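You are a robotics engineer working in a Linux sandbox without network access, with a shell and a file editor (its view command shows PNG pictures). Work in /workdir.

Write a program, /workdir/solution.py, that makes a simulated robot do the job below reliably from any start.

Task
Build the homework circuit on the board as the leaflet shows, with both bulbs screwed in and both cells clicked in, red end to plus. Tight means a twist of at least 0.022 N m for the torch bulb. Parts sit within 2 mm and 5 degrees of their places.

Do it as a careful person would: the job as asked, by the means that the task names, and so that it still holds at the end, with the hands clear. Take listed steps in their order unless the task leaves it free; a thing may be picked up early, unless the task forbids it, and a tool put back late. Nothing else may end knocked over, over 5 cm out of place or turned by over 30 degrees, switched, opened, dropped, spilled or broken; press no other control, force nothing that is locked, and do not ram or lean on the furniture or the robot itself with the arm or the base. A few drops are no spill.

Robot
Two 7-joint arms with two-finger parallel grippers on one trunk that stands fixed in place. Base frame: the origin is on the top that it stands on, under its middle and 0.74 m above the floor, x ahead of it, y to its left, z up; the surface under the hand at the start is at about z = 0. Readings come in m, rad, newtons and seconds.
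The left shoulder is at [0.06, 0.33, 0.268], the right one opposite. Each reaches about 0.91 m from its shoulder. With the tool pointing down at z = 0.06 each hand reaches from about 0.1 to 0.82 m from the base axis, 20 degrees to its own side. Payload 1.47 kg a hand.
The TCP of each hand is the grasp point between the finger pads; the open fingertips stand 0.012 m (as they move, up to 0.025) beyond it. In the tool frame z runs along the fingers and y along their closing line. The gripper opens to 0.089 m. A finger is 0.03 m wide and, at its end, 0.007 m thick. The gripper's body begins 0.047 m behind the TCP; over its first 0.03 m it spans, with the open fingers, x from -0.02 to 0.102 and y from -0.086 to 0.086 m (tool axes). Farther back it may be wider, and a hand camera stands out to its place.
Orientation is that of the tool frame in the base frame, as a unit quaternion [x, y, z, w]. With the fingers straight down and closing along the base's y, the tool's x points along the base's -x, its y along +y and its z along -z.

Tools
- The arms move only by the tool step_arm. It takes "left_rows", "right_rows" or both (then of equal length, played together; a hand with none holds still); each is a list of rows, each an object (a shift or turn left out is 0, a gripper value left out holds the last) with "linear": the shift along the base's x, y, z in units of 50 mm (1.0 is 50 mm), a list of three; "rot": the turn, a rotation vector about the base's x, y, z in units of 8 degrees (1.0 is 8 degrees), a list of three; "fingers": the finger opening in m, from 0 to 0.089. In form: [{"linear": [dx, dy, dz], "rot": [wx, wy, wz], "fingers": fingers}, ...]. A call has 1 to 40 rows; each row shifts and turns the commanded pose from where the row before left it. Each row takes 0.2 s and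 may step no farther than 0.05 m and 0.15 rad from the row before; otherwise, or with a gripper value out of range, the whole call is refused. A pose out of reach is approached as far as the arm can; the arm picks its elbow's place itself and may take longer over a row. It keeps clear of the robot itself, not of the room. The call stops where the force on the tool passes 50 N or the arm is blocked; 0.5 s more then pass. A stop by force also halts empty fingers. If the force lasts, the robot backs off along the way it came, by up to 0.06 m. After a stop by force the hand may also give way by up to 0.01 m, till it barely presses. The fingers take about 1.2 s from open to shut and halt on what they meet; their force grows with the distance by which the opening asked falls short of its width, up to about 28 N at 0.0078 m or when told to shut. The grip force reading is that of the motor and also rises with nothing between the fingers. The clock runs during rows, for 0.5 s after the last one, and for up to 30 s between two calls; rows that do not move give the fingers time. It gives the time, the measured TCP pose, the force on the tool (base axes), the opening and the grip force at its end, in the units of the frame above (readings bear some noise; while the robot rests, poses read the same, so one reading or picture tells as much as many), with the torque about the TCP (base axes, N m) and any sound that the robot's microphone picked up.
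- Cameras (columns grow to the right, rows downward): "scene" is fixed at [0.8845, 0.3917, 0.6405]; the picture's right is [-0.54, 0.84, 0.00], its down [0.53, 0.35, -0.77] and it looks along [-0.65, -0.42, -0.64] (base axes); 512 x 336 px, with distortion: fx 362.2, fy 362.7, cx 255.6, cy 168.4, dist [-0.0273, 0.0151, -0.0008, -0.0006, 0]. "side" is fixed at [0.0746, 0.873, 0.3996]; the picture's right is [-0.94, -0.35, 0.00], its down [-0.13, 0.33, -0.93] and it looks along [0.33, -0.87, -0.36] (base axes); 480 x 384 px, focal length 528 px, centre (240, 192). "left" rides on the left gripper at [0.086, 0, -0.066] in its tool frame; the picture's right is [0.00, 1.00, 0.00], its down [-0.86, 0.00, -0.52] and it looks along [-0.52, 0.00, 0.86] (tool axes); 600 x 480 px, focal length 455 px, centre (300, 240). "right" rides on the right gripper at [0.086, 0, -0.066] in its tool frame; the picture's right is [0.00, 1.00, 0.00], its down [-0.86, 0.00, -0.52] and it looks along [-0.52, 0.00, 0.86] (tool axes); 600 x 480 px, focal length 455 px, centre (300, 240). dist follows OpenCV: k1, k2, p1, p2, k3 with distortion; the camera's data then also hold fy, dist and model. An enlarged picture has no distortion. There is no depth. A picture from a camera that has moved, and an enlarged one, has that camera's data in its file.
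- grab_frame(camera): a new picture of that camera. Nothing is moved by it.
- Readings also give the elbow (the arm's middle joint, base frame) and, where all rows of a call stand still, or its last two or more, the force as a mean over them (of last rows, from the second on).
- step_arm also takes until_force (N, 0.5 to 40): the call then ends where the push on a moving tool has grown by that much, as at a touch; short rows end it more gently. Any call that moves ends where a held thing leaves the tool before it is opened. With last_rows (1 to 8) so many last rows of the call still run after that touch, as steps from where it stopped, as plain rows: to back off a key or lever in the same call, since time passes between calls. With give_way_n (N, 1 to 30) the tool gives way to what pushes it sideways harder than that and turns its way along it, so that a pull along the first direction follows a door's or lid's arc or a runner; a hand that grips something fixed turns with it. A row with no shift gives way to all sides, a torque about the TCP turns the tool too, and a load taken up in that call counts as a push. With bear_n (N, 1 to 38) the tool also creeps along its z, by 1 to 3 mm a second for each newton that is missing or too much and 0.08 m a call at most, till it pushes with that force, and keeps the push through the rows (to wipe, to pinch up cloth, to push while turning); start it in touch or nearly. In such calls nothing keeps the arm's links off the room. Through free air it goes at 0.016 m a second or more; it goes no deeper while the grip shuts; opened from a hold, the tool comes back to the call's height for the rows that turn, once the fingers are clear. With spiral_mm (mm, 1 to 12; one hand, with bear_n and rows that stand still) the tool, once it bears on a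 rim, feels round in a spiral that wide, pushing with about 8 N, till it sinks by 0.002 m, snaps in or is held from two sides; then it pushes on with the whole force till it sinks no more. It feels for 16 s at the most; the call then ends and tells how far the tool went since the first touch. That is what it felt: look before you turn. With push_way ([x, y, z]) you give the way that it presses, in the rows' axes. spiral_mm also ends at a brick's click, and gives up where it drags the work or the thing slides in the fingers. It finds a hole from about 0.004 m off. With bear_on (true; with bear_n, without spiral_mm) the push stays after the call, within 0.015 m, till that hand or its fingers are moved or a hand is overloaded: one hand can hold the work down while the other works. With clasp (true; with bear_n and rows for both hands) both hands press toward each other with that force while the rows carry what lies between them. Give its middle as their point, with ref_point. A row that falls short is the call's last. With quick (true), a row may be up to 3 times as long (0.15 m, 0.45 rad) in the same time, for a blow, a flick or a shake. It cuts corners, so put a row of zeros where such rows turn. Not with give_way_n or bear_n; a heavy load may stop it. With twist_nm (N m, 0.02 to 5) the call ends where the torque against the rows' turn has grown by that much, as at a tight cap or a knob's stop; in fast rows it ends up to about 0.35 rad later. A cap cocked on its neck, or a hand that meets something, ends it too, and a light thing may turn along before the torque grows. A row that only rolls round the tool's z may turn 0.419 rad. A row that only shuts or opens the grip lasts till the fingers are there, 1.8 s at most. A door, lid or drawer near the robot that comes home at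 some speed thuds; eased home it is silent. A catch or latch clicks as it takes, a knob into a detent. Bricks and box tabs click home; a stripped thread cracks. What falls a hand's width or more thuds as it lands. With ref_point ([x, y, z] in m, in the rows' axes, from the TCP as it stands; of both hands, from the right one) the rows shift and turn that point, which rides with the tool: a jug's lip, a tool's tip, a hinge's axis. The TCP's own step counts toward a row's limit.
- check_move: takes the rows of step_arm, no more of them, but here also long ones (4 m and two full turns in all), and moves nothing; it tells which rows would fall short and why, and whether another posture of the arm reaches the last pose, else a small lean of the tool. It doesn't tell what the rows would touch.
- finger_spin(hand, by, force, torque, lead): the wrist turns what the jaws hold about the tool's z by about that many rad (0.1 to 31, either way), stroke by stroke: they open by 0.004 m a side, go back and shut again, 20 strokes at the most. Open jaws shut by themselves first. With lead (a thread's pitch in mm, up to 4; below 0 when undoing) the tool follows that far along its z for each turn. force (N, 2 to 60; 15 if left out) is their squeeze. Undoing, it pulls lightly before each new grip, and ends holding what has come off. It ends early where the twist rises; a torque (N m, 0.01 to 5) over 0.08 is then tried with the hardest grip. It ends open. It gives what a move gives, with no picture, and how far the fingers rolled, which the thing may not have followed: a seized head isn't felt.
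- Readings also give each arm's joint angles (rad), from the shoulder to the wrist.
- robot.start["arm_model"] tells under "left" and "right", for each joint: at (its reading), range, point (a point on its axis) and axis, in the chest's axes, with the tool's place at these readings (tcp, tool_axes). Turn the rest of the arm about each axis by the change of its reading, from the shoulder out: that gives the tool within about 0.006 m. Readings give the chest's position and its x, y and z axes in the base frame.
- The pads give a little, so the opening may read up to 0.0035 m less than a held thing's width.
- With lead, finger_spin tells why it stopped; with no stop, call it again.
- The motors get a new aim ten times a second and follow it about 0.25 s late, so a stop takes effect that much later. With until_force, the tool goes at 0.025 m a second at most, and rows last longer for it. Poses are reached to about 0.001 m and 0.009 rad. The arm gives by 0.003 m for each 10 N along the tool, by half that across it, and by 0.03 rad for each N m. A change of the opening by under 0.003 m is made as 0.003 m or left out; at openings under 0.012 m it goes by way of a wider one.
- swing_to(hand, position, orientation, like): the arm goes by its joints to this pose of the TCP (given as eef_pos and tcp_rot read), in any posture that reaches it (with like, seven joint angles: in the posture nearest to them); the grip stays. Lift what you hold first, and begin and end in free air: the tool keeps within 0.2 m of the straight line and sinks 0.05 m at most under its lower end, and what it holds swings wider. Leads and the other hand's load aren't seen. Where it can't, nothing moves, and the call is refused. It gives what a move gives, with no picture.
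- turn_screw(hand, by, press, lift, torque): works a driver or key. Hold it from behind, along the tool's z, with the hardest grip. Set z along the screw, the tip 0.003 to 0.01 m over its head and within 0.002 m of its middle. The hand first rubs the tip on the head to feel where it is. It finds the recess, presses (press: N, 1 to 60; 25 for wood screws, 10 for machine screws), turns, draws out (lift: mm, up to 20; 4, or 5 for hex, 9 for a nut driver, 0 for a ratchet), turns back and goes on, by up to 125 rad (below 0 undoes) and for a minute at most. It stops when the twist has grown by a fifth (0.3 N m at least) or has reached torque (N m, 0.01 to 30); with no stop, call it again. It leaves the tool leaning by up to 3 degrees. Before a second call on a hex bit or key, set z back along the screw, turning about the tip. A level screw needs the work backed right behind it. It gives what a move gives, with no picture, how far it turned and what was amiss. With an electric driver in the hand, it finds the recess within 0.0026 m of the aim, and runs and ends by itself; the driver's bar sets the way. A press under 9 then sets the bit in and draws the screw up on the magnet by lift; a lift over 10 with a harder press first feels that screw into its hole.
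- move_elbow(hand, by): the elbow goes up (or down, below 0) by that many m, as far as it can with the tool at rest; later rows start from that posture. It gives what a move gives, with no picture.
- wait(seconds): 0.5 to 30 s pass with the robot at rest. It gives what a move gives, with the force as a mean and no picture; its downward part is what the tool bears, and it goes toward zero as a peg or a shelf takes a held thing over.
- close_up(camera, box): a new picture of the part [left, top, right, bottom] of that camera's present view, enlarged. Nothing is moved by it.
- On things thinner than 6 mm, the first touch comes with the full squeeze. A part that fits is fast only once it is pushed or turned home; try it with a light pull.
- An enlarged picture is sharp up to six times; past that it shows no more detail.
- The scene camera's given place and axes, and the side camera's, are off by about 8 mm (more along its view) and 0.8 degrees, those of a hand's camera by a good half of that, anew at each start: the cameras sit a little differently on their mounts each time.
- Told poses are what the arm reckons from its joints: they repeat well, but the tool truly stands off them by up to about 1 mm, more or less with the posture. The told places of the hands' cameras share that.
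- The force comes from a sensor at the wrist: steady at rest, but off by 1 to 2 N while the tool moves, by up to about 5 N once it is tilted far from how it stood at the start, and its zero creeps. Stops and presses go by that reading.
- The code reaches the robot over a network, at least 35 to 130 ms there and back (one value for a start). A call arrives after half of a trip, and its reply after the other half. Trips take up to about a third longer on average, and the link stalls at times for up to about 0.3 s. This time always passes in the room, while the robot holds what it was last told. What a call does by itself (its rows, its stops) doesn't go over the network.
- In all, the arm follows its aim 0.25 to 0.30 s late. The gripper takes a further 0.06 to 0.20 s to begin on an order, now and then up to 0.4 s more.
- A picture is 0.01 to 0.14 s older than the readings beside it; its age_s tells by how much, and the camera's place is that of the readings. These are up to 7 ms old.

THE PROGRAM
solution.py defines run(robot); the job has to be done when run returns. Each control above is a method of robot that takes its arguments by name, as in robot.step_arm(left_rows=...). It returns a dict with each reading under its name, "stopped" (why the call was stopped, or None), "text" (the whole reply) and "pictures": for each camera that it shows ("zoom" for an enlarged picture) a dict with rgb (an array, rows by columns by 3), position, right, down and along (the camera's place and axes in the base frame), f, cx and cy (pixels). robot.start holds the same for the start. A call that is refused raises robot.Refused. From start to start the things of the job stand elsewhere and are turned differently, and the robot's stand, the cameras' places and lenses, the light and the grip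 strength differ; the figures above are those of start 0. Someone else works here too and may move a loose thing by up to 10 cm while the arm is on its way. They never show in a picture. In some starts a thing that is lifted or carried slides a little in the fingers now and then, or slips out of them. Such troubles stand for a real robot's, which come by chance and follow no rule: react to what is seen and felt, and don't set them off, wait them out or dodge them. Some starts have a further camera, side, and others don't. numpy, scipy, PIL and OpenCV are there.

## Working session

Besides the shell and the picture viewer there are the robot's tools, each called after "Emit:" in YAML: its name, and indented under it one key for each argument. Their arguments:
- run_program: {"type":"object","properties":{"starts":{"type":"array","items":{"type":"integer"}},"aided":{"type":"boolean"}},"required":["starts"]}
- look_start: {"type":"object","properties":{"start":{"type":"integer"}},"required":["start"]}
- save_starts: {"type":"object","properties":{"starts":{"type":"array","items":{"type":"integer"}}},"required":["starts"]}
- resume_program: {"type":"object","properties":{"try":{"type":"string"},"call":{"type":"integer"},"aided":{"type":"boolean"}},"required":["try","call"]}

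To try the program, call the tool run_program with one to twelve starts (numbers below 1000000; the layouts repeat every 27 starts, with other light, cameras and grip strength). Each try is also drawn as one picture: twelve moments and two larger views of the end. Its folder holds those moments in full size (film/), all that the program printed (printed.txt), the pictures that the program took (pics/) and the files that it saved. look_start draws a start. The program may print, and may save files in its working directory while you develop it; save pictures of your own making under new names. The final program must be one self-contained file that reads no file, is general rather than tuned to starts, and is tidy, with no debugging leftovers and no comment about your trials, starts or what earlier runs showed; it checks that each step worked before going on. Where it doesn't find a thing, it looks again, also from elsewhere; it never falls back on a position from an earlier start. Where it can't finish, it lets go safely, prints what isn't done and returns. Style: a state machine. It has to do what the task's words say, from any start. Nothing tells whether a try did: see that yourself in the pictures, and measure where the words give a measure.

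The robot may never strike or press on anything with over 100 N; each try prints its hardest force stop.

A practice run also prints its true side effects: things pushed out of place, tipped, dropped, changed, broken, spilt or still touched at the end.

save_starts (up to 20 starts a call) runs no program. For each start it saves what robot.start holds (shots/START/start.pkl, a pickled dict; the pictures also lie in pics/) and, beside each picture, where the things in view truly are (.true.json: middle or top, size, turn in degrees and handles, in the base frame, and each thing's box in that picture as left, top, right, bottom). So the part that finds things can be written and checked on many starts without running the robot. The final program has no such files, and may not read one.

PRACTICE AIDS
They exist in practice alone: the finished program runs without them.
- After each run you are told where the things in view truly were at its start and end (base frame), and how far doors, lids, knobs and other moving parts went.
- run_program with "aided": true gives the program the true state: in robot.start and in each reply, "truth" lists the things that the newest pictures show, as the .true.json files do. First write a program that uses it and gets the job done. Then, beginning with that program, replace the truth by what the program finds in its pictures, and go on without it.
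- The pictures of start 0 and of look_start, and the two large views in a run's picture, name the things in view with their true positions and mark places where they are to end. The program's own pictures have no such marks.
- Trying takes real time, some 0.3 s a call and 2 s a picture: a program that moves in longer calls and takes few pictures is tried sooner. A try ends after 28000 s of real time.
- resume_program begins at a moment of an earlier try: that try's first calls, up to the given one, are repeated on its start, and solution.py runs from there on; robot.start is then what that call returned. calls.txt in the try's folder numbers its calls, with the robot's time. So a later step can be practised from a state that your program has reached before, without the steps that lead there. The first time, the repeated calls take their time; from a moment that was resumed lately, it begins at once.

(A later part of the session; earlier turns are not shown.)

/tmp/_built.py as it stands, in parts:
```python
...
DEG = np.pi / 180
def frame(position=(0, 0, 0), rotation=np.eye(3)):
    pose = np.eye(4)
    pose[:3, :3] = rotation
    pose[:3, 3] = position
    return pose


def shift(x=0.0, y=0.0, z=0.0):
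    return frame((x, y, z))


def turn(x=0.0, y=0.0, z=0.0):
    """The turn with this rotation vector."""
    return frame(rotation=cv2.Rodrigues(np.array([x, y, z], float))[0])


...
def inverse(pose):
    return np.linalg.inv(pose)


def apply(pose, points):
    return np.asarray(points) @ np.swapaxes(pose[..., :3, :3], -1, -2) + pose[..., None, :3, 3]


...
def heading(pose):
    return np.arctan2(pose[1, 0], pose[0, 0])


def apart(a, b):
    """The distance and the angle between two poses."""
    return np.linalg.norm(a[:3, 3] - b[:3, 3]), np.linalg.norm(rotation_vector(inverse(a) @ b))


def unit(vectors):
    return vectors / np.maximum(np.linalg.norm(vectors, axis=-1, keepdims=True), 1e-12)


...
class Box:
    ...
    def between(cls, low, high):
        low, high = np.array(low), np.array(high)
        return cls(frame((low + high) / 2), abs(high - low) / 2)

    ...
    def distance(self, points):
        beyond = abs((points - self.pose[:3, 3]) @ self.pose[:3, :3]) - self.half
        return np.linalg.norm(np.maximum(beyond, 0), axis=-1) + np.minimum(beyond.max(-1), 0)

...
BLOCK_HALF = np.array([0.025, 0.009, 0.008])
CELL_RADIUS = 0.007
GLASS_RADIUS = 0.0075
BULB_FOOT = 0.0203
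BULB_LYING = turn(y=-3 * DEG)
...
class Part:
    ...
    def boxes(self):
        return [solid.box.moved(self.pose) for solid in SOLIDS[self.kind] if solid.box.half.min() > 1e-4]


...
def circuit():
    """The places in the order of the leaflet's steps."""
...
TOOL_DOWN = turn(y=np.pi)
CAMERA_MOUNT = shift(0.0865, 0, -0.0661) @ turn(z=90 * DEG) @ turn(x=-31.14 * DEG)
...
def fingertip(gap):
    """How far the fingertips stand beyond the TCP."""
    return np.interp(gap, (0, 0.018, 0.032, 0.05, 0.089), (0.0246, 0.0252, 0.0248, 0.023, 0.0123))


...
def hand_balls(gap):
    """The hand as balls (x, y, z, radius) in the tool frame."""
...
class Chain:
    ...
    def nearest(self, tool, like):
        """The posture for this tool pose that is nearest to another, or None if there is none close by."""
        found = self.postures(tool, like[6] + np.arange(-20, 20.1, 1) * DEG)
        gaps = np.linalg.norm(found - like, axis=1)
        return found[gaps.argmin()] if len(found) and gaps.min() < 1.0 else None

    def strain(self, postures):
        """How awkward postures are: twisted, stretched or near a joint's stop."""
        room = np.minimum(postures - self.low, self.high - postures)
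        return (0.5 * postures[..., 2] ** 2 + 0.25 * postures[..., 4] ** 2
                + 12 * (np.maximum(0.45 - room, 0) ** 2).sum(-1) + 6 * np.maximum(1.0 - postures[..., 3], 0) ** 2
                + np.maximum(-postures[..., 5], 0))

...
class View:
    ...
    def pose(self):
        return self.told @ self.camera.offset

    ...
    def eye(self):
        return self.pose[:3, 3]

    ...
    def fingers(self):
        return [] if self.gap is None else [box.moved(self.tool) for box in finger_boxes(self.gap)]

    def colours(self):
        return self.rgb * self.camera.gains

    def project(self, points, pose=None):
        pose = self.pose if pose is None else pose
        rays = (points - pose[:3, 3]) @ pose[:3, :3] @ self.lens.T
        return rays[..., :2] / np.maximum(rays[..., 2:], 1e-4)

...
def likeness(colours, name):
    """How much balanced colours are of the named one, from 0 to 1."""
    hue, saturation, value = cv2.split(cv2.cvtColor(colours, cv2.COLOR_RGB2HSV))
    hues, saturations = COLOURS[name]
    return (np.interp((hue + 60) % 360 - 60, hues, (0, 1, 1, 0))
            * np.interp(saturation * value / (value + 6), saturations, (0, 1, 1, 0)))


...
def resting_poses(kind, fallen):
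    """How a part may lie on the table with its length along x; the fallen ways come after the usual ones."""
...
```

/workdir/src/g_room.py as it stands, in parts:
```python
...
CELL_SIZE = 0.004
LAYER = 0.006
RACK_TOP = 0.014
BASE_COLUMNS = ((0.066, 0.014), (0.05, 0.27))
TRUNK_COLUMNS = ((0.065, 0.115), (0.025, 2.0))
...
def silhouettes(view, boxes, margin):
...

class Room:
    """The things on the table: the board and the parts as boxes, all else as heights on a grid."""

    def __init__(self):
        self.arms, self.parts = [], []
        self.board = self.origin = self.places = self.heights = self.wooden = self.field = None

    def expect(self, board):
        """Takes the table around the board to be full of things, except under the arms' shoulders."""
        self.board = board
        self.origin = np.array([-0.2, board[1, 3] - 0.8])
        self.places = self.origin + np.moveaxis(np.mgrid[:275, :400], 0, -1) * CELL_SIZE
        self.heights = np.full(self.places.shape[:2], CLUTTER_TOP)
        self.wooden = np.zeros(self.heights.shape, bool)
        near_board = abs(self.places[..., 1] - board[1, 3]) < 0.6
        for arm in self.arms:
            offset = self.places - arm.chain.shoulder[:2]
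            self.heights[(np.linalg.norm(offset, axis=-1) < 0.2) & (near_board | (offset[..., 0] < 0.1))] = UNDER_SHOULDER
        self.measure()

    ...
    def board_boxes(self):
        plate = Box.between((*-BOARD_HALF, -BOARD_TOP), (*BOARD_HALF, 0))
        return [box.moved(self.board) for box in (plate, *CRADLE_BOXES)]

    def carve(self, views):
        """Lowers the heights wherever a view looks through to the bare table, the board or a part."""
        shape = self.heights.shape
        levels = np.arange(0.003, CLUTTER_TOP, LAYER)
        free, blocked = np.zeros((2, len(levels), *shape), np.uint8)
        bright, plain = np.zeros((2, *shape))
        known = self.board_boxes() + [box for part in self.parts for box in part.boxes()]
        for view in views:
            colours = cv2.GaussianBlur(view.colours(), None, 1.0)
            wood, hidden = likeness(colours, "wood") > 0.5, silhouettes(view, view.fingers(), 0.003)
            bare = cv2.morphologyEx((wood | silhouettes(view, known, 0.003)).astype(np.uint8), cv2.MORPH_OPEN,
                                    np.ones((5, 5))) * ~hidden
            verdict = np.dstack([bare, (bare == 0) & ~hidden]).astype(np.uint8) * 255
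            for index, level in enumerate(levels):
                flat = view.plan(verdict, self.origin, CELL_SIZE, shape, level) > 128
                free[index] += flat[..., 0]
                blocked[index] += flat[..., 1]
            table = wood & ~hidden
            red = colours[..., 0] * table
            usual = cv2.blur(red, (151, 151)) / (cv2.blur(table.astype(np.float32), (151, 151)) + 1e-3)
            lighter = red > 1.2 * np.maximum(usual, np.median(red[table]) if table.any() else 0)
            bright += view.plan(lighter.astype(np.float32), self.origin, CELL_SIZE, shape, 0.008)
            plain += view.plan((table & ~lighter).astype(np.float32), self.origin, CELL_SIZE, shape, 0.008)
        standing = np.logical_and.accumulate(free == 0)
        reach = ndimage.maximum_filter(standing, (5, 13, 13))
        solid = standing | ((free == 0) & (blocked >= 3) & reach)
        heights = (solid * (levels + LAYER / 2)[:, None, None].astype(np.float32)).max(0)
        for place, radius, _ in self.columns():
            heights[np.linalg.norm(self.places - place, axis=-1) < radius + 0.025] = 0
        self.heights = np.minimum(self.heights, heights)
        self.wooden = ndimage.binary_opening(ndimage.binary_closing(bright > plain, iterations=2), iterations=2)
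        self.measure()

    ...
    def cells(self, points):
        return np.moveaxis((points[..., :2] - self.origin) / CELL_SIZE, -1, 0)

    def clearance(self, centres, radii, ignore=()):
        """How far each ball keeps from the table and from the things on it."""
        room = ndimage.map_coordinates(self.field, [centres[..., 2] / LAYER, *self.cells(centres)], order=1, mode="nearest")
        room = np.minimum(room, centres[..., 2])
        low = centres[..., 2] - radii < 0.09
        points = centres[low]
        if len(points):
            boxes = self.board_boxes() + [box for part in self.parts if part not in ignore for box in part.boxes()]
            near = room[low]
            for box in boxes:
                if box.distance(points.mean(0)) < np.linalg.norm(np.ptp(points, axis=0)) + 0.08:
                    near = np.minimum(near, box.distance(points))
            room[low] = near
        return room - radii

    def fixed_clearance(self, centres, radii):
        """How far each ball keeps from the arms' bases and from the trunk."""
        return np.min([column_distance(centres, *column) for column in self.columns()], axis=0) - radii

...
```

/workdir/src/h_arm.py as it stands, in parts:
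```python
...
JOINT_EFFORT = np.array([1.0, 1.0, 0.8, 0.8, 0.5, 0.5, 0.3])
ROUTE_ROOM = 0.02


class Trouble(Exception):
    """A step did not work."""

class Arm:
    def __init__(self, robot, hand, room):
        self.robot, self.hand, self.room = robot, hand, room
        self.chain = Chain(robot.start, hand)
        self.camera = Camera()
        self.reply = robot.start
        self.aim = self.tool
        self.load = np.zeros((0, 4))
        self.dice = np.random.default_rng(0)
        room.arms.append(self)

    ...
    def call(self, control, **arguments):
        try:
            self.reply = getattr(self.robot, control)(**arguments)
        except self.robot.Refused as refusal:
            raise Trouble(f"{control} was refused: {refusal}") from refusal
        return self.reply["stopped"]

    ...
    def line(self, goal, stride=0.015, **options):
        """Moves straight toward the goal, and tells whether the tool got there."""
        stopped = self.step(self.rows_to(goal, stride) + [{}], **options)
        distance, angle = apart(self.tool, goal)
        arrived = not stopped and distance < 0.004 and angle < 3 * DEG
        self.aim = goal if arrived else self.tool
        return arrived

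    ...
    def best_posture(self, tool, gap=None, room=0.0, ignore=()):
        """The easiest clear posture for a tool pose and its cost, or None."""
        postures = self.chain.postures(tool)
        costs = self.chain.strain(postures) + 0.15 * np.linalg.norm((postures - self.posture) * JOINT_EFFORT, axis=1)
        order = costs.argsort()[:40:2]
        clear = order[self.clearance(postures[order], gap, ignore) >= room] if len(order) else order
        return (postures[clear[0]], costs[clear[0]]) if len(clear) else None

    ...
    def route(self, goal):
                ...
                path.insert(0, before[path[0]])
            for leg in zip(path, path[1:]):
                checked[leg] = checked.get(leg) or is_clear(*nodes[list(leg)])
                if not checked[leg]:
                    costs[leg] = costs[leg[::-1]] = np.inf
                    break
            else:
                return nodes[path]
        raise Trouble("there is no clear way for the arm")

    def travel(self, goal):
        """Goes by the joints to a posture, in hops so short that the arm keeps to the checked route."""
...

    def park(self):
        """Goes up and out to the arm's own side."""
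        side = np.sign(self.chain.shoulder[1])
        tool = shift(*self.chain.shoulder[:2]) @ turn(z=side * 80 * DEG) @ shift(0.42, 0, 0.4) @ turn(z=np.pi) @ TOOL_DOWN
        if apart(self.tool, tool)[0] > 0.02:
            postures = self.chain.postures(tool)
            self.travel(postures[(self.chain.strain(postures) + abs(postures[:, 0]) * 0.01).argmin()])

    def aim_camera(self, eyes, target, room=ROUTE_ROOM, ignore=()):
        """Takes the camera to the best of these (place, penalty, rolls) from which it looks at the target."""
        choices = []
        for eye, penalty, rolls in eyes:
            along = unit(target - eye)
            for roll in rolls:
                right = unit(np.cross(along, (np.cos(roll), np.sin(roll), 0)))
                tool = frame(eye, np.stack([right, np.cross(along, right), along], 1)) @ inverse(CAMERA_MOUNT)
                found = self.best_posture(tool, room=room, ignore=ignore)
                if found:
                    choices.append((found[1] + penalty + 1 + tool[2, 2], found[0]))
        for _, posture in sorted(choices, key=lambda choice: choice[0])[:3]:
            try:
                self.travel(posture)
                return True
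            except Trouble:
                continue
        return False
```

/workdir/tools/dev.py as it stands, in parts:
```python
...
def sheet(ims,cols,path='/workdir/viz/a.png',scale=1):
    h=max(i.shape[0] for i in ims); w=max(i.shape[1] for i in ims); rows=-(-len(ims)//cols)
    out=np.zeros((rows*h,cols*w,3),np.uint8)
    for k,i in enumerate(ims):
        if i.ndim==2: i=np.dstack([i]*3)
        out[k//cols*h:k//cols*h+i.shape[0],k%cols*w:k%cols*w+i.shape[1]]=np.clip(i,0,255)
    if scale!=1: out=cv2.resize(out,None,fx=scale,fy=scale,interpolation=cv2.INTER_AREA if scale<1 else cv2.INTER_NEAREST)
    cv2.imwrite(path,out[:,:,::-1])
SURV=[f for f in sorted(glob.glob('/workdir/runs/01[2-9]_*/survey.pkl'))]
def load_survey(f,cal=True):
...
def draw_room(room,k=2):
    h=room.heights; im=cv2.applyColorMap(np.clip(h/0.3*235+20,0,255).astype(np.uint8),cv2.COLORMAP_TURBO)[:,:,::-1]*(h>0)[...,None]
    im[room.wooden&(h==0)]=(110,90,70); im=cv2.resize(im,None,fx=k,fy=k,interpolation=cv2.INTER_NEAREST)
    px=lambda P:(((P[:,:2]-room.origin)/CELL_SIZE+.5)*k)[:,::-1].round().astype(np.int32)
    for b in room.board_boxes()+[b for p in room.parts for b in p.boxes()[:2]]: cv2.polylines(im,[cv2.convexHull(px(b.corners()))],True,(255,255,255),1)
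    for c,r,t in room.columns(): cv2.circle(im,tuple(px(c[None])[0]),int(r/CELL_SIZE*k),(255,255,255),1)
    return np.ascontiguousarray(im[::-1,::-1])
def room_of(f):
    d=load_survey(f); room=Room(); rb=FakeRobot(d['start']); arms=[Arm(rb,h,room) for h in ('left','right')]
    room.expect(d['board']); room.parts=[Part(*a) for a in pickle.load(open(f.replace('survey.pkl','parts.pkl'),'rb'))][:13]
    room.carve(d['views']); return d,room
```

View /workdir/viz/a.png

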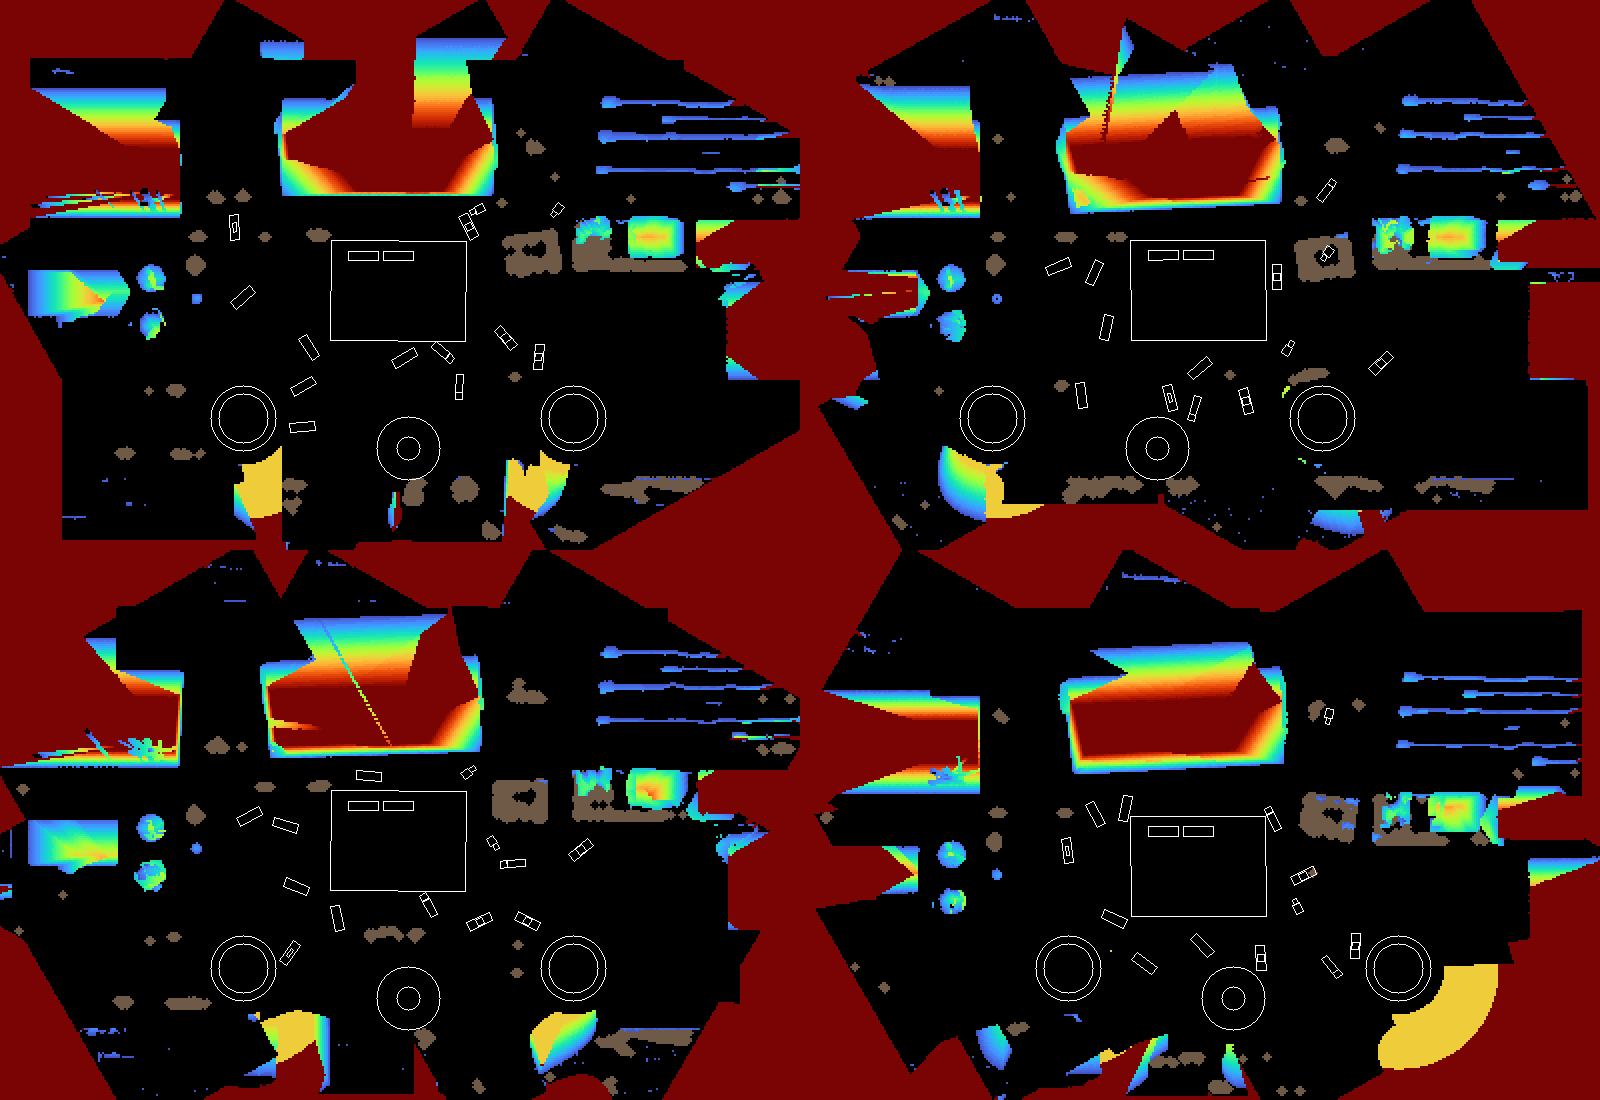

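```bash
cd /workdir && cat > /tmp/t14.py <<'EOF'
import sys; sys.path.insert(0,'/workdir/tools')
from dev import *
ims=[]
for f in SURV[:6]:
    d=load_survey(f)
    for off in ((0.08,-0.40,0.05),(-0.02,0.5,0.05)):
        P=d['board'][:3,3]+off
        v=min((v for v in d['views']),key=lambda v:np.linalg.norm(v.project(P)-(300,200))+(np.linalg.norm(v.eye[:2]-P[:2])<0.1)*300)
        c=cv2.GaussianBlur(v.colours(),None,1.0); h,s,val=cv2.split(cv2.cvtColor(c,cv2.COLOR_RGB2HSV)); s=s*val/(val+6); w=likeness(c,'wood')>0.5
        m=np.median(val[w]); ms=np.median(s[w]); mh=np.median(h[w])
        u,vv=np.clip(v.project(P).astype(int),110,(490,370)); sl=np.s_[vv-110:vv+110,u-110:u+110]
        ims.append([v.rgb[sl],np.clip((s-ms)*640+128,0,255)[sl],np.clip(np.log(val/m+1e-3)*100+128,0,255)[sl],np.clip((h-mh)*12+128,0,255)[sl]])
        print(round(m),round(ms,2),round(mh),end=' | ')
ims=ims[0::2]+ims[1:6:2]
sheet([i[k] for k in range(4) for i in ims],9)
EOF
python3 /tmp/t14.py
```

```text
94 0.61 25 | 94 0.61 24 | 110 0.63 24 | 70 0.67 25 | 105 0.61 25 | 92 0.6 24 | 86 0.64 25 | 67 0.67 25 | 110 0.61 25 | 64 0.66 24 | 97 0.63 25 | 65 0.65 24 | 
```

View /workdir/viz/a.png

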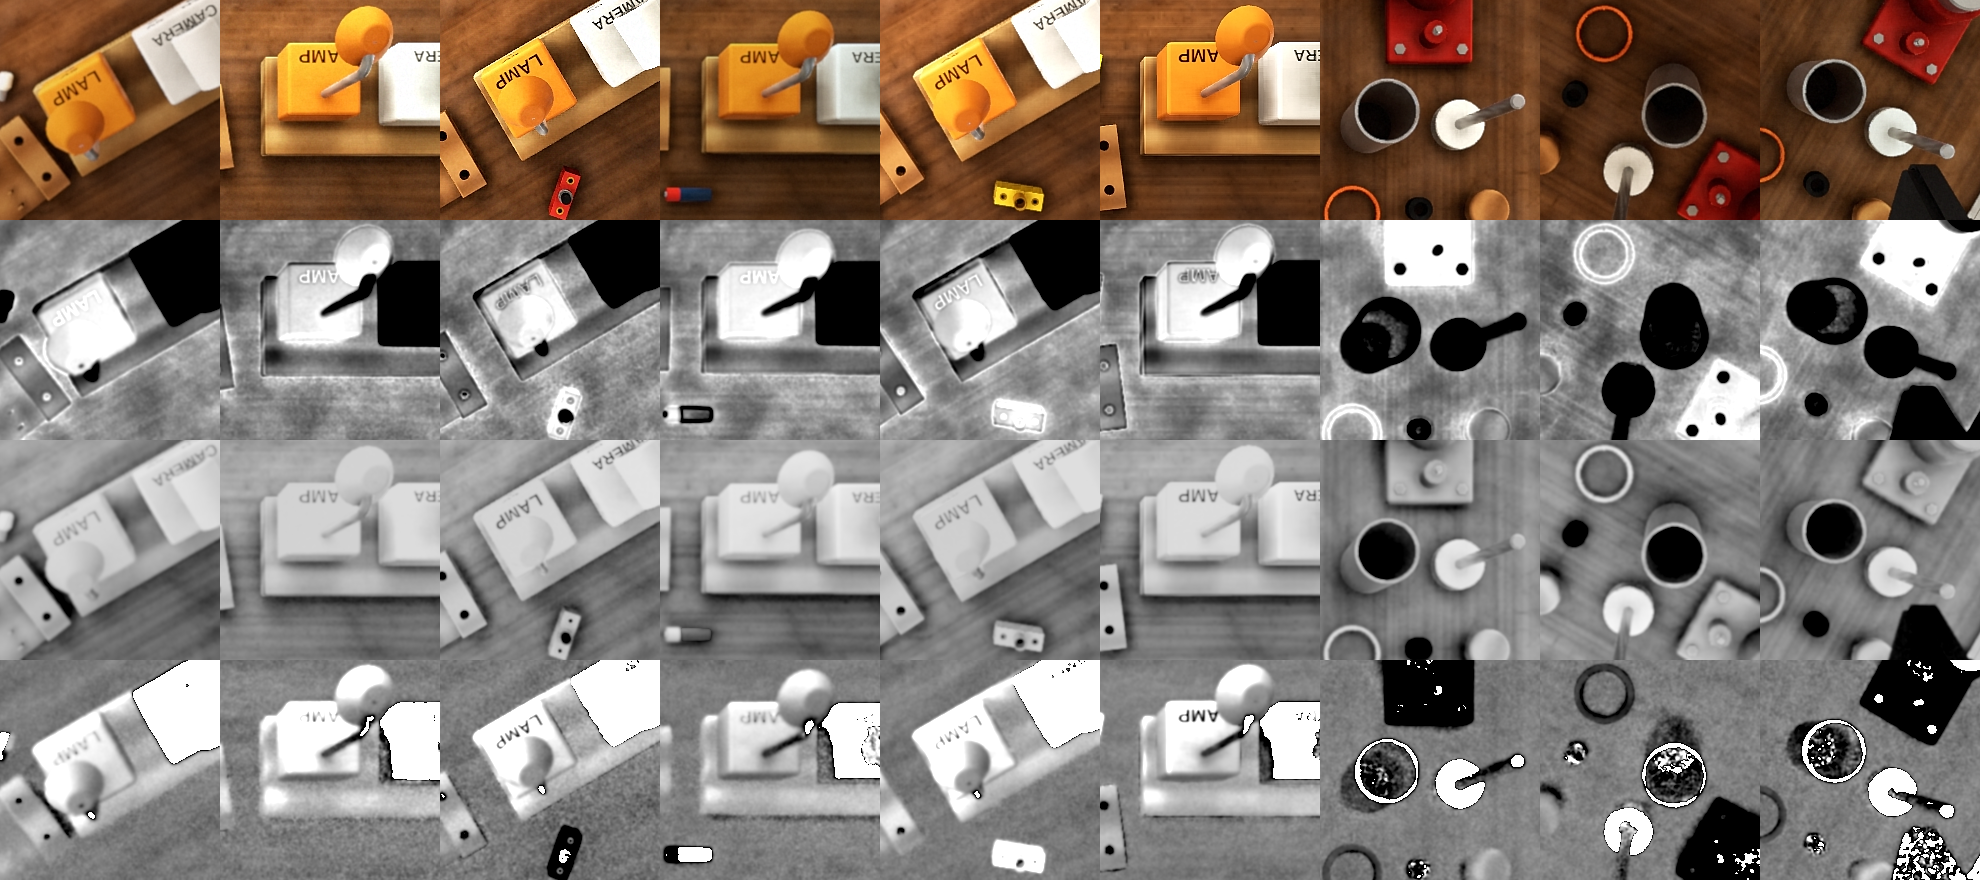

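```bash
cd /workdir && python3 - <<'EOF'
s=open('src/g_room.py').read()
a=s.index('            colours = cv2.GaussianBlur(view.colours()'); b=s.index('            verdict =')
s=s[:a]+'''            hidden = silhouettes(view, view.fingers(), 0.003)
            wood, lighter = woodwork(view)
            bare = cv2.erode((wood | silhouettes(view, known, 0.005)).astype(np.uint8), np.ones((5, 5))) * ~hidden
'''+s[b:]
a=s.index('            table = wood & ~hidden'); b=s.index('        standing =')
s=s[:a]+'''            bright += view.plan((lighter & ~hidden).astype(np.float32), self.origin, CELL_SIZE, shape, 0.008)
            plain += view.plan((wood & ~lighter & ~hidden).astype(np.float32), self.origin, CELL_SIZE, shape, 0.008)
'''+s[b:]
s=s.replace('''class Room:''','''def woodwork(view):
    """Which pixels show wood, and which of them show a lighter wood than the table's."""
    colours = cv2.GaussianBlur(view.colours(), None, 1.0)
    hue, saturation, value = cv2.split(cv2.cvtColor(colours, cv2.COLOR_RGB2HSV))
    wood = likeness(colours, "wood") > 0.5
    if wood.sum() < 1000:
        return wood, wood
    around = cv2.blur(value * wood, (151, 151)) / (cv2.blur(wood.astype(np.float32), (151, 151)) + 1e-3)
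    saturation = saturation * value / (value + 6)
    richer, brighter = saturation - np.median(saturation[wood]), value / np.median(value[wood])
    wood &= (richer > -0.17) & ((richer < 0.06) | (brighter < 1.35))
    return wood, wood & (brighter > 1.25) & (value > 1.15 * around)


class Room:''')
s=s.replace('''        self.wooden = ndimage.binary_opening(ndimage.binary_closing(bright > plain, iterations=2), iterations=2)
''','''        wooden = ndimage.binary_opening(ndimage.binary_closing(bright > plain, iterations=3), iterations=3)
        self.to_wood = ndimage.distance_transform_edt(~ndimage.binary_fill_holes(wooden)) * CELL_SIZE
''').replace("self.wooden = np.zeros(self.heights.shape, bool)","self.to_wood = np.ones(self.heights.shape)").replace("self.wooden = self.field","self.to_wood = self.field")
s=s.replace("RACK_TOP = 0.014\n","WOODWORK_TOP = 0.035\n")
a=s.index('    def clearance(self'); b=s.index('    def fixed_clearance')
s=s[:a]+'''    def wood_distance(self, points):
        """How far points are, seen from above, from the low wooden things that the heights leave out."""
        return ndimage.map_coordinates(self.to_wood, self.cells(points), order=1, mode="nearest")

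    def clearance(self, centres, radii, ignore=()):
        """How far each ball keeps from the table and from the things on it."""
        levels = centres[..., 2]
        room = ndimage.map_coordinates(self.field, [levels / LAYER, *self.cells(centres)], order=1, mode="nearest")
        room = np.minimum(room, levels)
        low = levels - radii < 0.09
        points = centres[low]
        if len(points):
            near = np.hypot(self.wood_distance(points), np.maximum(points[:, 2] - WOODWORK_TOP, 0))
            near[np.broadcast_to(radii, low.shape)[low] < 0.015] = 1.0
            span = Box.between(points.min(0), points.max(0))
            parts = [part for part in self.parts if part not in ignore and span.distance(part.pose[:3, 3]) < 0.1]
            for box in self.board_boxes() + [box for part in parts for box in part.boxes()]:
                near = np.minimum(near, box.distance(points))
            room[low] = np.minimum(room[low], near)
        return room - radii

'''+s[b:]
open('src/g_room.py','w').write(s)
s=open('tools/dev.py').read().replace('room.wooden&','(room.to_wood==0)&'); open('tools/dev.py','w').write(s)

s=open('src/h_arm.py').read()
a=s.index('    def park(self)'); b=s.index('    def aim_camera')
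s=s[:a]+'''    def go_to_best(self, choices, room=ROUTE_ROOM):
        """Goes to the best that it can reach of these (tool pose, penalty), and tells whether there was one."""
        ranked = []
        for tool, penalty in choices:
            if len(ranked) < 3 or penalty < ranked[2][0]:
                found = self.best_posture(tool, room=room)
                ranked = sorted(ranked + [(found[1] + penalty, found[0])] if found else ranked, key=lambda item: item[0])
        for _, posture in ranked[:3]:
            try:
                self.travel(posture)
                return True
            except NoRoute:
                continue
        return False

    def park(self):
        """Goes up, and out to the arm's own side as far as there is room."""
        if self.parked is None or apart(self.tool, self.parked)[0] > 0.02:
            side, stand = np.sign(self.chain.shoulder[1]), shift(*self.chain.shoulder[:2])
            choices = [(stand @ turn(z=side * out * DEG) @ shift(0.38, 0, 0.4) @ turn(z=np.pi) @ TOOL_DOWN,
                        (80 - out) / 100) for out in range(80, -21, -20)]
            if not self.go_to_best(choices):
                raise Trouble(f"the {self.hand} arm finds no way to its resting place")
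            self.parked = self.tool

    def aim_camera(self, eyes, target, rolls=np.arange(0, 360, 30) * DEG):
        """Takes the camera to the best of these (place, penalty) from which it can look at the target."""
        choices = []
        for (eye, penalty), roll in itertools.product(eyes, rolls):
            along = unit(target - eye)
            right = unit(np.cross(along, (np.cos(roll), np.sin(roll), 0)))
            tool = frame(eye, np.stack([right, np.cross(along, right), along], 1)) @ inverse(CAMERA_MOUNT)
            choices.append((tool, penalty + 1 + tool[2, 2]))
        return self.go_to_best(sorted(choices, key=lambda choice: choice[1]))


'''
s=s.replace('''class Arm:''','''class NoRoute(Trouble):
    """An arm cannot be sent where it is wanted."""


class Arm:''').replace('raise Trouble("there is no clear way for the arm")','raise NoRoute("there is no clear way for the arm")').replace('raise Trouble(f"{control} was refused','raise NoRoute(f"{control} was refused')
s=s.replace("        self.load = np.zeros((0, 4))\n","        self.load = NO_LOAD\n        self.parked = None\n").replace("ROUTE_ROOM = 0.02\n","ROUTE_ROOM = 0.02\nNO_LOAD = np.zeros((0, 4))\n")
open('src/h_arm.py','w').write(s)
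EOF
cat > src/i_plan.py <<'EOF'
# ---------------------------------------------------------------------------------------------------------------------
# Choosing how to move a part
# ---------------------------------------------------------------------------------------------------------------------

HOVER = 0.055
FINGER_ROOM = 0.0045
EASY = 4.0


@dataclass(frozen=True)
class Grip:
    """A way to take a lying part: by its sides or its ends, from either way, leaning and off its middle."""
    by_ends: bool
    flipped: bool
    lean: int
    offset: float

    def width(self, part):
        if part.kind == "bulb":
            return BULB_FOOT + 0.0087 if self.by_ends else 2 * GLASS_RADIUS
        if self.by_ends:
            return 2 * BLOCK_HALF[0]
        return 2 * (CELL_RADIUS if part.kind == "cell" else BLOCK_HALF[1 if abs(part.pose[2, 2]) > 0.7 else 2])

    def opening(self, part):
        return self.width(part) + 2 * FINGER_ROOM

    def tool(self, part):
        """The tool pose that puts the pads on the part, with the fingertips just clear of what it lies on."""
        lean = self.lean * DEG
        middle = part.pose @ shift(0.0058 if part.kind == "bulb" and self.by_ends else 0)
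        slope = 0 if part.kind == "bulb" else -np.arcsin(part.pose[2, 0])
        footprint = shift(*middle[:3, 3]) @ turn(z=heading(part.pose)) @ turn(y=slope)
        depth = 0.006 if self.lean else 0.005 if part.kind in ("cell", "bulb") else 0.0042
        pad_x = -0.0107 * np.clip(self.lean / 35, -1, 1)
        pad_z = fingertip(self.width(part)) - (depth - (0.0155 - abs(pad_x)) * abs(np.sin(lean))) / np.cos(lean)
        return (footprint @ turn(z=np.pi * (self.flipped + self.by_ends / 2)) @ shift(self.offset) @ turn(y=lean)
                @ TOOL_DOWN @ shift(-pad_x, 0, -pad_z))

    def cost(self):
        return 0.5 * self.by_ends + 60 * abs(self.offset) + 0.025 * abs(self.lean)

    def fits_slot(self, part):
        """Whether a part taken this way can go straight to its place."""
        if self.by_ends:
            return False
        if part.kind == "bulb":
            return self.flipped and self.lean >= 50
        if part.kind == "cell":
            return self.lean == 0 and self.offset == 0
        return part.pose[2, 2] > 0.9 and abs(self.lean) <= 30 and abs(self.offset) < 0.008


def grips(kind):
    if kind == "bulb":
        sides = [Grip(False, flipped, lean, 0.0) for flipped in (False, True) for lean in (0, 15, -15, 30, -30)]
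        sides += [Grip(False, True, lean, 0.0) for lean in (55, 50, 60)]
        sides += [Grip(False, flipped, 0, offset) for flipped in (False, True) for offset in (0.009, -0.009)]
    else:
        sides = [Grip(False, flipped, lean, offset) for flipped in (False, True) for lean in (0, 15, -15, 30, -30)
                 for offset in (0.0, 0.006, -0.006, 0.014, -0.014)]
    ends = [Grip(True, flipped, lean, offset) for flipped in (False, True) for lean in (0, 20, -20, 45)
            for offset in ((0.0, 0.006, -0.006, 0.011, -0.011) if lean == 0 else (0.0,))]
    return sorted(sides + ends, key=Grip.cost)


@dataclass
class Stance:
    """A clear tool pose, with the posture from which the hand goes straight down to it."""
    tool: np.ndarray
    hover: np.ndarray
    cost: float


@dataclass
class Move:
    """A part's way to its slot, or to a free spot on the table if there is no slot."""
    arm: Arm
    part: Part
    grip: Grip
    pick: Stance
    goal: np.ndarray
    place: Stance
    slot: Slot = None

    @property
    def cost(self):
        return self.pick.cost + self.place.cost + min(self.grip.cost(), 1.0)


class Planner:
    def __init__(self, room):
        self.room = room
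        self.failures = []

    def hand_cost(self, tool, gap, ignore):
        """What it costs to have the hand at a pose: nothing in the open, and None where it would touch."""
        balls = hand_balls(gap)
        centres, radii = apply(tool, balls[:, :3]), balls[:, 3]
        room = np.minimum(self.room.clearance(centres, radii, ignore), self.room.fixed_clearance(centres, radii))
        body, tips = radii > 0.015, radii < 0.005
        if room.min() < 0.0008 or room[body].min() < 0.004:
            return None
        on_wood = self.room.wood_distance(centres[tips]).min() < 0.005
        failed = sum(distance < 0.005 and angle < 12 * DEG for distance, angle in (apart(tool, t) for t in self.failures))
        return 100 * max(0.025 - room[body].min(), 0) + 400 * max(0.003 - room.min(), 0) + 1.5 * on_wood + 4 * failed

    def stance(self, arm, tool, gap, ignore):
        cost = self.hand_cost(tool, gap, ignore)
        found = cost is not None and arm.best_posture(tool, gap, 0.0008, ignore)
        if not found:
            return None
        way_up = [found[0]]
        for height in np.linspace(0, HOVER, 5)[1:]:
            way_up.append(arm.chain.nearest(shift(z=height) @ tool, way_up[-1]))
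            if way_up[-1] is None:
                return None
        if arm.clearance(np.array(way_up), gap, ignore).min() < 0.0008:
            return None
        swivel = np.linalg.norm(way_up[-1] - way_up[0])
        return Stance(tool, way_up[-1], cost + max(arm.chain.strain(way_up[0]), arm.chain.strain(way_up[-1])) + swivel)

    def picks(self, part, usable):
        for grip, arm in itertools.product(filter(usable, grips(part.kind)), self.room.arms):
            stance = self.stance(arm, grip.tool(part), grip.opening(part), (part,))
            if stance:
                yield arm, grip, stance

    def seats(self, slot):
        """The poses in which a part fills a slot."""
        seat = self.room.board @ slot.pose
        if slot.kind == "bulb":
            return [seat @ turn(x=roll) for roll in np.arange(0, 360, 20) * DEG]
        return [seat] if slot.kind == "cell" else [seat, seat @ turn(z=np.pi)]

    def placing(self, arm, part, hold, gap, goals, ignore):
        """The best (goal, stance) for a held part, or None."""
        stances = [(goal, self.stance(arm, goal @ inverse(hold), gap, (part, *ignore))) for goal in goals]
        return min((item for item in stances if item[1]), key=lambda item: item[1].cost, default=None)

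    def direct(self, part, slot, ignore=(), placings=None):
        """The best move that takes a part straight to its slot, or None."""
        best, placings = None, {} if placings is None else placings
        for arm, grip, pick in self.picks(part, lambda grip: grip.fits_slot(part)):
            if best and best.cost < min(grip.cost(), 1.0) + 0.7:
                break
            if (arm, grip) not in placings:
                hold = inverse(pick.tool) @ part.pose
                placings[arm, grip] = self.placing(arm, part, hold, grip.opening(part), self.seats(slot), ignore)
            if placings[arm, grip]:
                move = Move(arm, part, grip, pick, *placings[arm, grip], slot)
                best = move if best is None or move.cost < best.cost else best
        return best

    def free_spots(self, part):
        """Roomy places on the table, those on the part's way to the board first."""
        middle = self.room.board[:3, 3]
        spots = np.array([(x, middle[1] + y, 0.012) for x in np.arange(0.1, 0.5, 0.02) for y in np.arange(-0.44, 0.45, 0.02)])
        ring = [spots + (0.03 * np.cos(a), 0.03 * np.sin(a), 0.003) for a in np.arange(0, 360, 30) * DEG]
        room = self.room.clearance(np.stack([spots + (0, 0, 0.003), *ring], 1), 0.0, (part,)).min(1)
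        body = self.room.fixed_clearance(spots + (0, 0, 0.08), 0.0)
        spots = spots[(room > 0.012) & (body > 0.08) & (self.room.wood_distance(spots) > 0.04)]
        costs = np.linalg.norm(spots - middle, axis=1) + 0.4 * np.linalg.norm(spots - part.pose[:3, 3], axis=1)
        chosen = []
        for spot in spots[costs.argsort()]:
            if all(np.linalg.norm(spot - other) > 0.05 for other in chosen):
                chosen.append(spot)
        return chosen[:16]

    def lyings(self, part):
        """How to lay a part down: the right way up, or one quarter turn nearer to that."""
        if part.kind == "cell":
            return [shift(z=CELL_RADIUS)]
        if part.kind == "bulb":
            return [shift(z=0.0072) @ BULB_LYING]
        upside_down = part.pose[2, 2] < -0.7
        return resting_poses(part.kind, True)[1:3] if upside_down else [shift(z=BLOCK_HALF[2])]

    def by_way_of_table(self, part, slot):
        """The best move that lays a part where it can be taken to its slot more easily, and what both will cost."""
        upright = part.kind in ("cell", "bulb") or part.pose[2, 2] > 0.7
        picks = sorted(self.picks(part, lambda grip: abs(grip.lean) <= 30 if upright else grip.by_ends and grip.lean > 30),
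                       key=lambda pick: pick[2].cost + pick[1].cost())
        picks = [pick for arm in self.room.arms for pick in [pick for pick in picks if pick[0] is arm][:3]]
        best, placings = (None, np.inf), {}
        for spot, lying in itertools.product(self.free_spots(part) if picks else (), self.lyings(part)):
            for yaw in np.arange(0, 360, 30) * DEG:
                laid = Part(part.kind, shift(*spot[:2]) @ turn(z=yaw) @ lying)
                moves = [Move(arm, part, grip, pick, laid.pose, place) for arm, grip, pick in picks
                         for place in [self.stance(arm, laid.pose @ inverse(part.pose) @ pick.tool,
                                                   grip.opening(part), (part,))] if place]
                move = min(moves, key=lambda move: move.cost, default=None)
                if move is None or move.cost > best[1]:
                    continue
                onward = self.direct(laid, slot, (), placings) if abs(lying[2, 2]) > 0.7 else move
                if onward and move.cost + onward.cost < best[1]:
                    best = (move, move.cost + onward.cost)
            if best[0] and best[1] < best[0].pick.cost + EASY:
                break
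        return best

    def plan(self, parts, slot):
        """The next move toward filling a slot with one of these parts, or None."""
        moves = [move for move in (self.direct(part, slot) for part in parts) if move]
        best = min(moves, key=lambda move: move.cost, default=None)
        if best and best.cost < EASY:
            return best
        for part in parts:
            detour, cost = self.by_way_of_table(part, slot)
            if detour and (best is None or cost + 1.0 < best.cost):
                return detour
        return best


EOF
cat > /tmp/t15.py <<'EOF'
import sys; sys.path.insert(0,'/workdir/tools')
from dev import *
def park(room):
    for a in room.arms:
        side=np.sign(a.chain.shoulder[1])
        for out in range(80,-21,-20):
            f=a.best_posture(shift(*a.chain.shoulder[:2])@turn(z=side*out*DEG)@shift(0.38,0,0.4)@turn(z=np.pi)@TOOL_DOWN,room=0.02)
            if f and a.chain.strain(f[0])<1: a.reply=dict(a.reply); a.reply[a.hand+'_joint angles']=f[0]; break
for f in SURV[int(sys.argv[1]):int(sys.argv[2])]:
    d,room=room_of(f); park(room); pl=Planner(room); slots=circuit(); line=[]; t0=time.time()
    for s in slots:
        for k in range(3):
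            parts=[p for p in room.parts if p.kind==s.kind and all(p is not x.part for x in slots)]
            t=time.time(); m=pl.plan(parts,s)
            if m is None: line.append('NONE %s %s'%(s.kind,[p.pose[:2,3] for p in parts])); break
            g=m.grip; line.append('%s%s:%s%s%s%s %.1f%s'%('' if m.slot else '>',s.kind[:3],m.arm.hand[0],'E' if g.by_ends else '',g.lean or '',('%+d'%(g.offset*1000)) if g.offset else '',m.cost,' (%.0fs)'%(time.time()-t) if time.time()-t>2 else ''))
            m.part.pose=m.goal
            if m.slot: s.part=m.part; break
    print(d['name'],round(time.time()-t0),', '.join(line))
EOF
python3 /tmp/t15.py 0 7
```

```text
012_start0 5 swi:l 0.3, res:l+6 0.9, hol:l-15 1.1, hol:l-15-6 1.6, lin:r 0.4, lin:r 0.4, lin:r 1.0, lin:r-15 1.1, lin:r-15 2.4, cel:l 1.2, >cel:l-6 1.9, cel:r 1.7, NONE bulb [array([ 0.479, -0.143]), array([ 0.48, -0.3 ])], NONE bulb [array([ 0.479, -0.143]), array([ 0.48, -0.3 ])]
013_start15 13 swi:r-30 3.0, res:l-15-6 3.0, hol:l 1.2, hol:l-15 1.5, lin:r 0.4, lin:r 0.4, lin:l 0.5, lin:r 0.6, lin:r 0.7, cel:r 1.8, >cel:l-30 2.7, cel:l 1.5, >bul:l-30 4.2 (4s), bul:l50 2.1, >bul:l-15 2.3 (3s), bul:l50 2.3
013_start17 14 swi:l-6 1.2, res:r-30-6 3.0, hol:l 0.7, hol:l-15 1.5, lin:r 0.3, lin:r 0.4, lin:r 0.4, lin:l 0.7, >lin:rE-20 1.9, lin:l 0.9, cel:l 1.5, cel:r 1.7, >bul:l30 2.5 (5s), bul:l55 1.9, >bul:lE 1.1 (3s), bul:r55 2.5
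013_start23 12 swi:l 0.3, res:r15 2.1, hol:l 0.5, hol:l-30-6 2.8, lin:r 0.3, lin:l 0.5, lin:r 0.8, lin:r 0.6, lin:l-15 1.4, >cel:lE-20 2.9, cel:l 1.4, >cel:l30 2.2, cel:l 1.4, bul:l55 2.4, >bul:l-15 2.3 (4s), bul:r50 2.6
013_start3 10 swi:l-15 1.5, res:r 0.7, hol:r 0.7, hol:r 1.7, lin:r 0.4, lin:l 0.5, lin:l 0.6, lin:r+6 0.9, lin:l+6 2.5, cel:l 0.9, >cel:l30+6 2.8, cel:l 1.4, >bul:lE-20 2.8, bul:l50 2.5, >bul:l30 2.6, bul:l50 2.2
013_start4 19 swi:l-15-6 1.4, res:r 0.6, hol:l 0.4, hol:r+6 2.4, lin:r 0.4, lin:r 0.5, lin:l 0.5, lin:r 0.7, lin:l 0.9, >cel:lE20 1.5 (3s), cel:l 1.4, cel:r 4.0, bul:l50 4.3 (8s), >bul:lE 1.1 (4s), bul:l50 2.2
013_start9 15 swi:l 0.4, res:r 0.5, hol:l-30 2.3, >hol:lE-20 2.9, hol:l 0.9, lin:r 0.3, lin:r-15 1.1, lin:r30 1.4, >lin:rE-20 1.8 (2s), lin:r 0.6, >lin:rE-20 1.6, lin:r+6 0.9, >cel:lE 1.0, cel:r 1.6, >cel:rE-20 5.5, cel:l 1.5, bul:l50 3.0, >bul:rE 3.3 (2s), bul:l50 2.5
```

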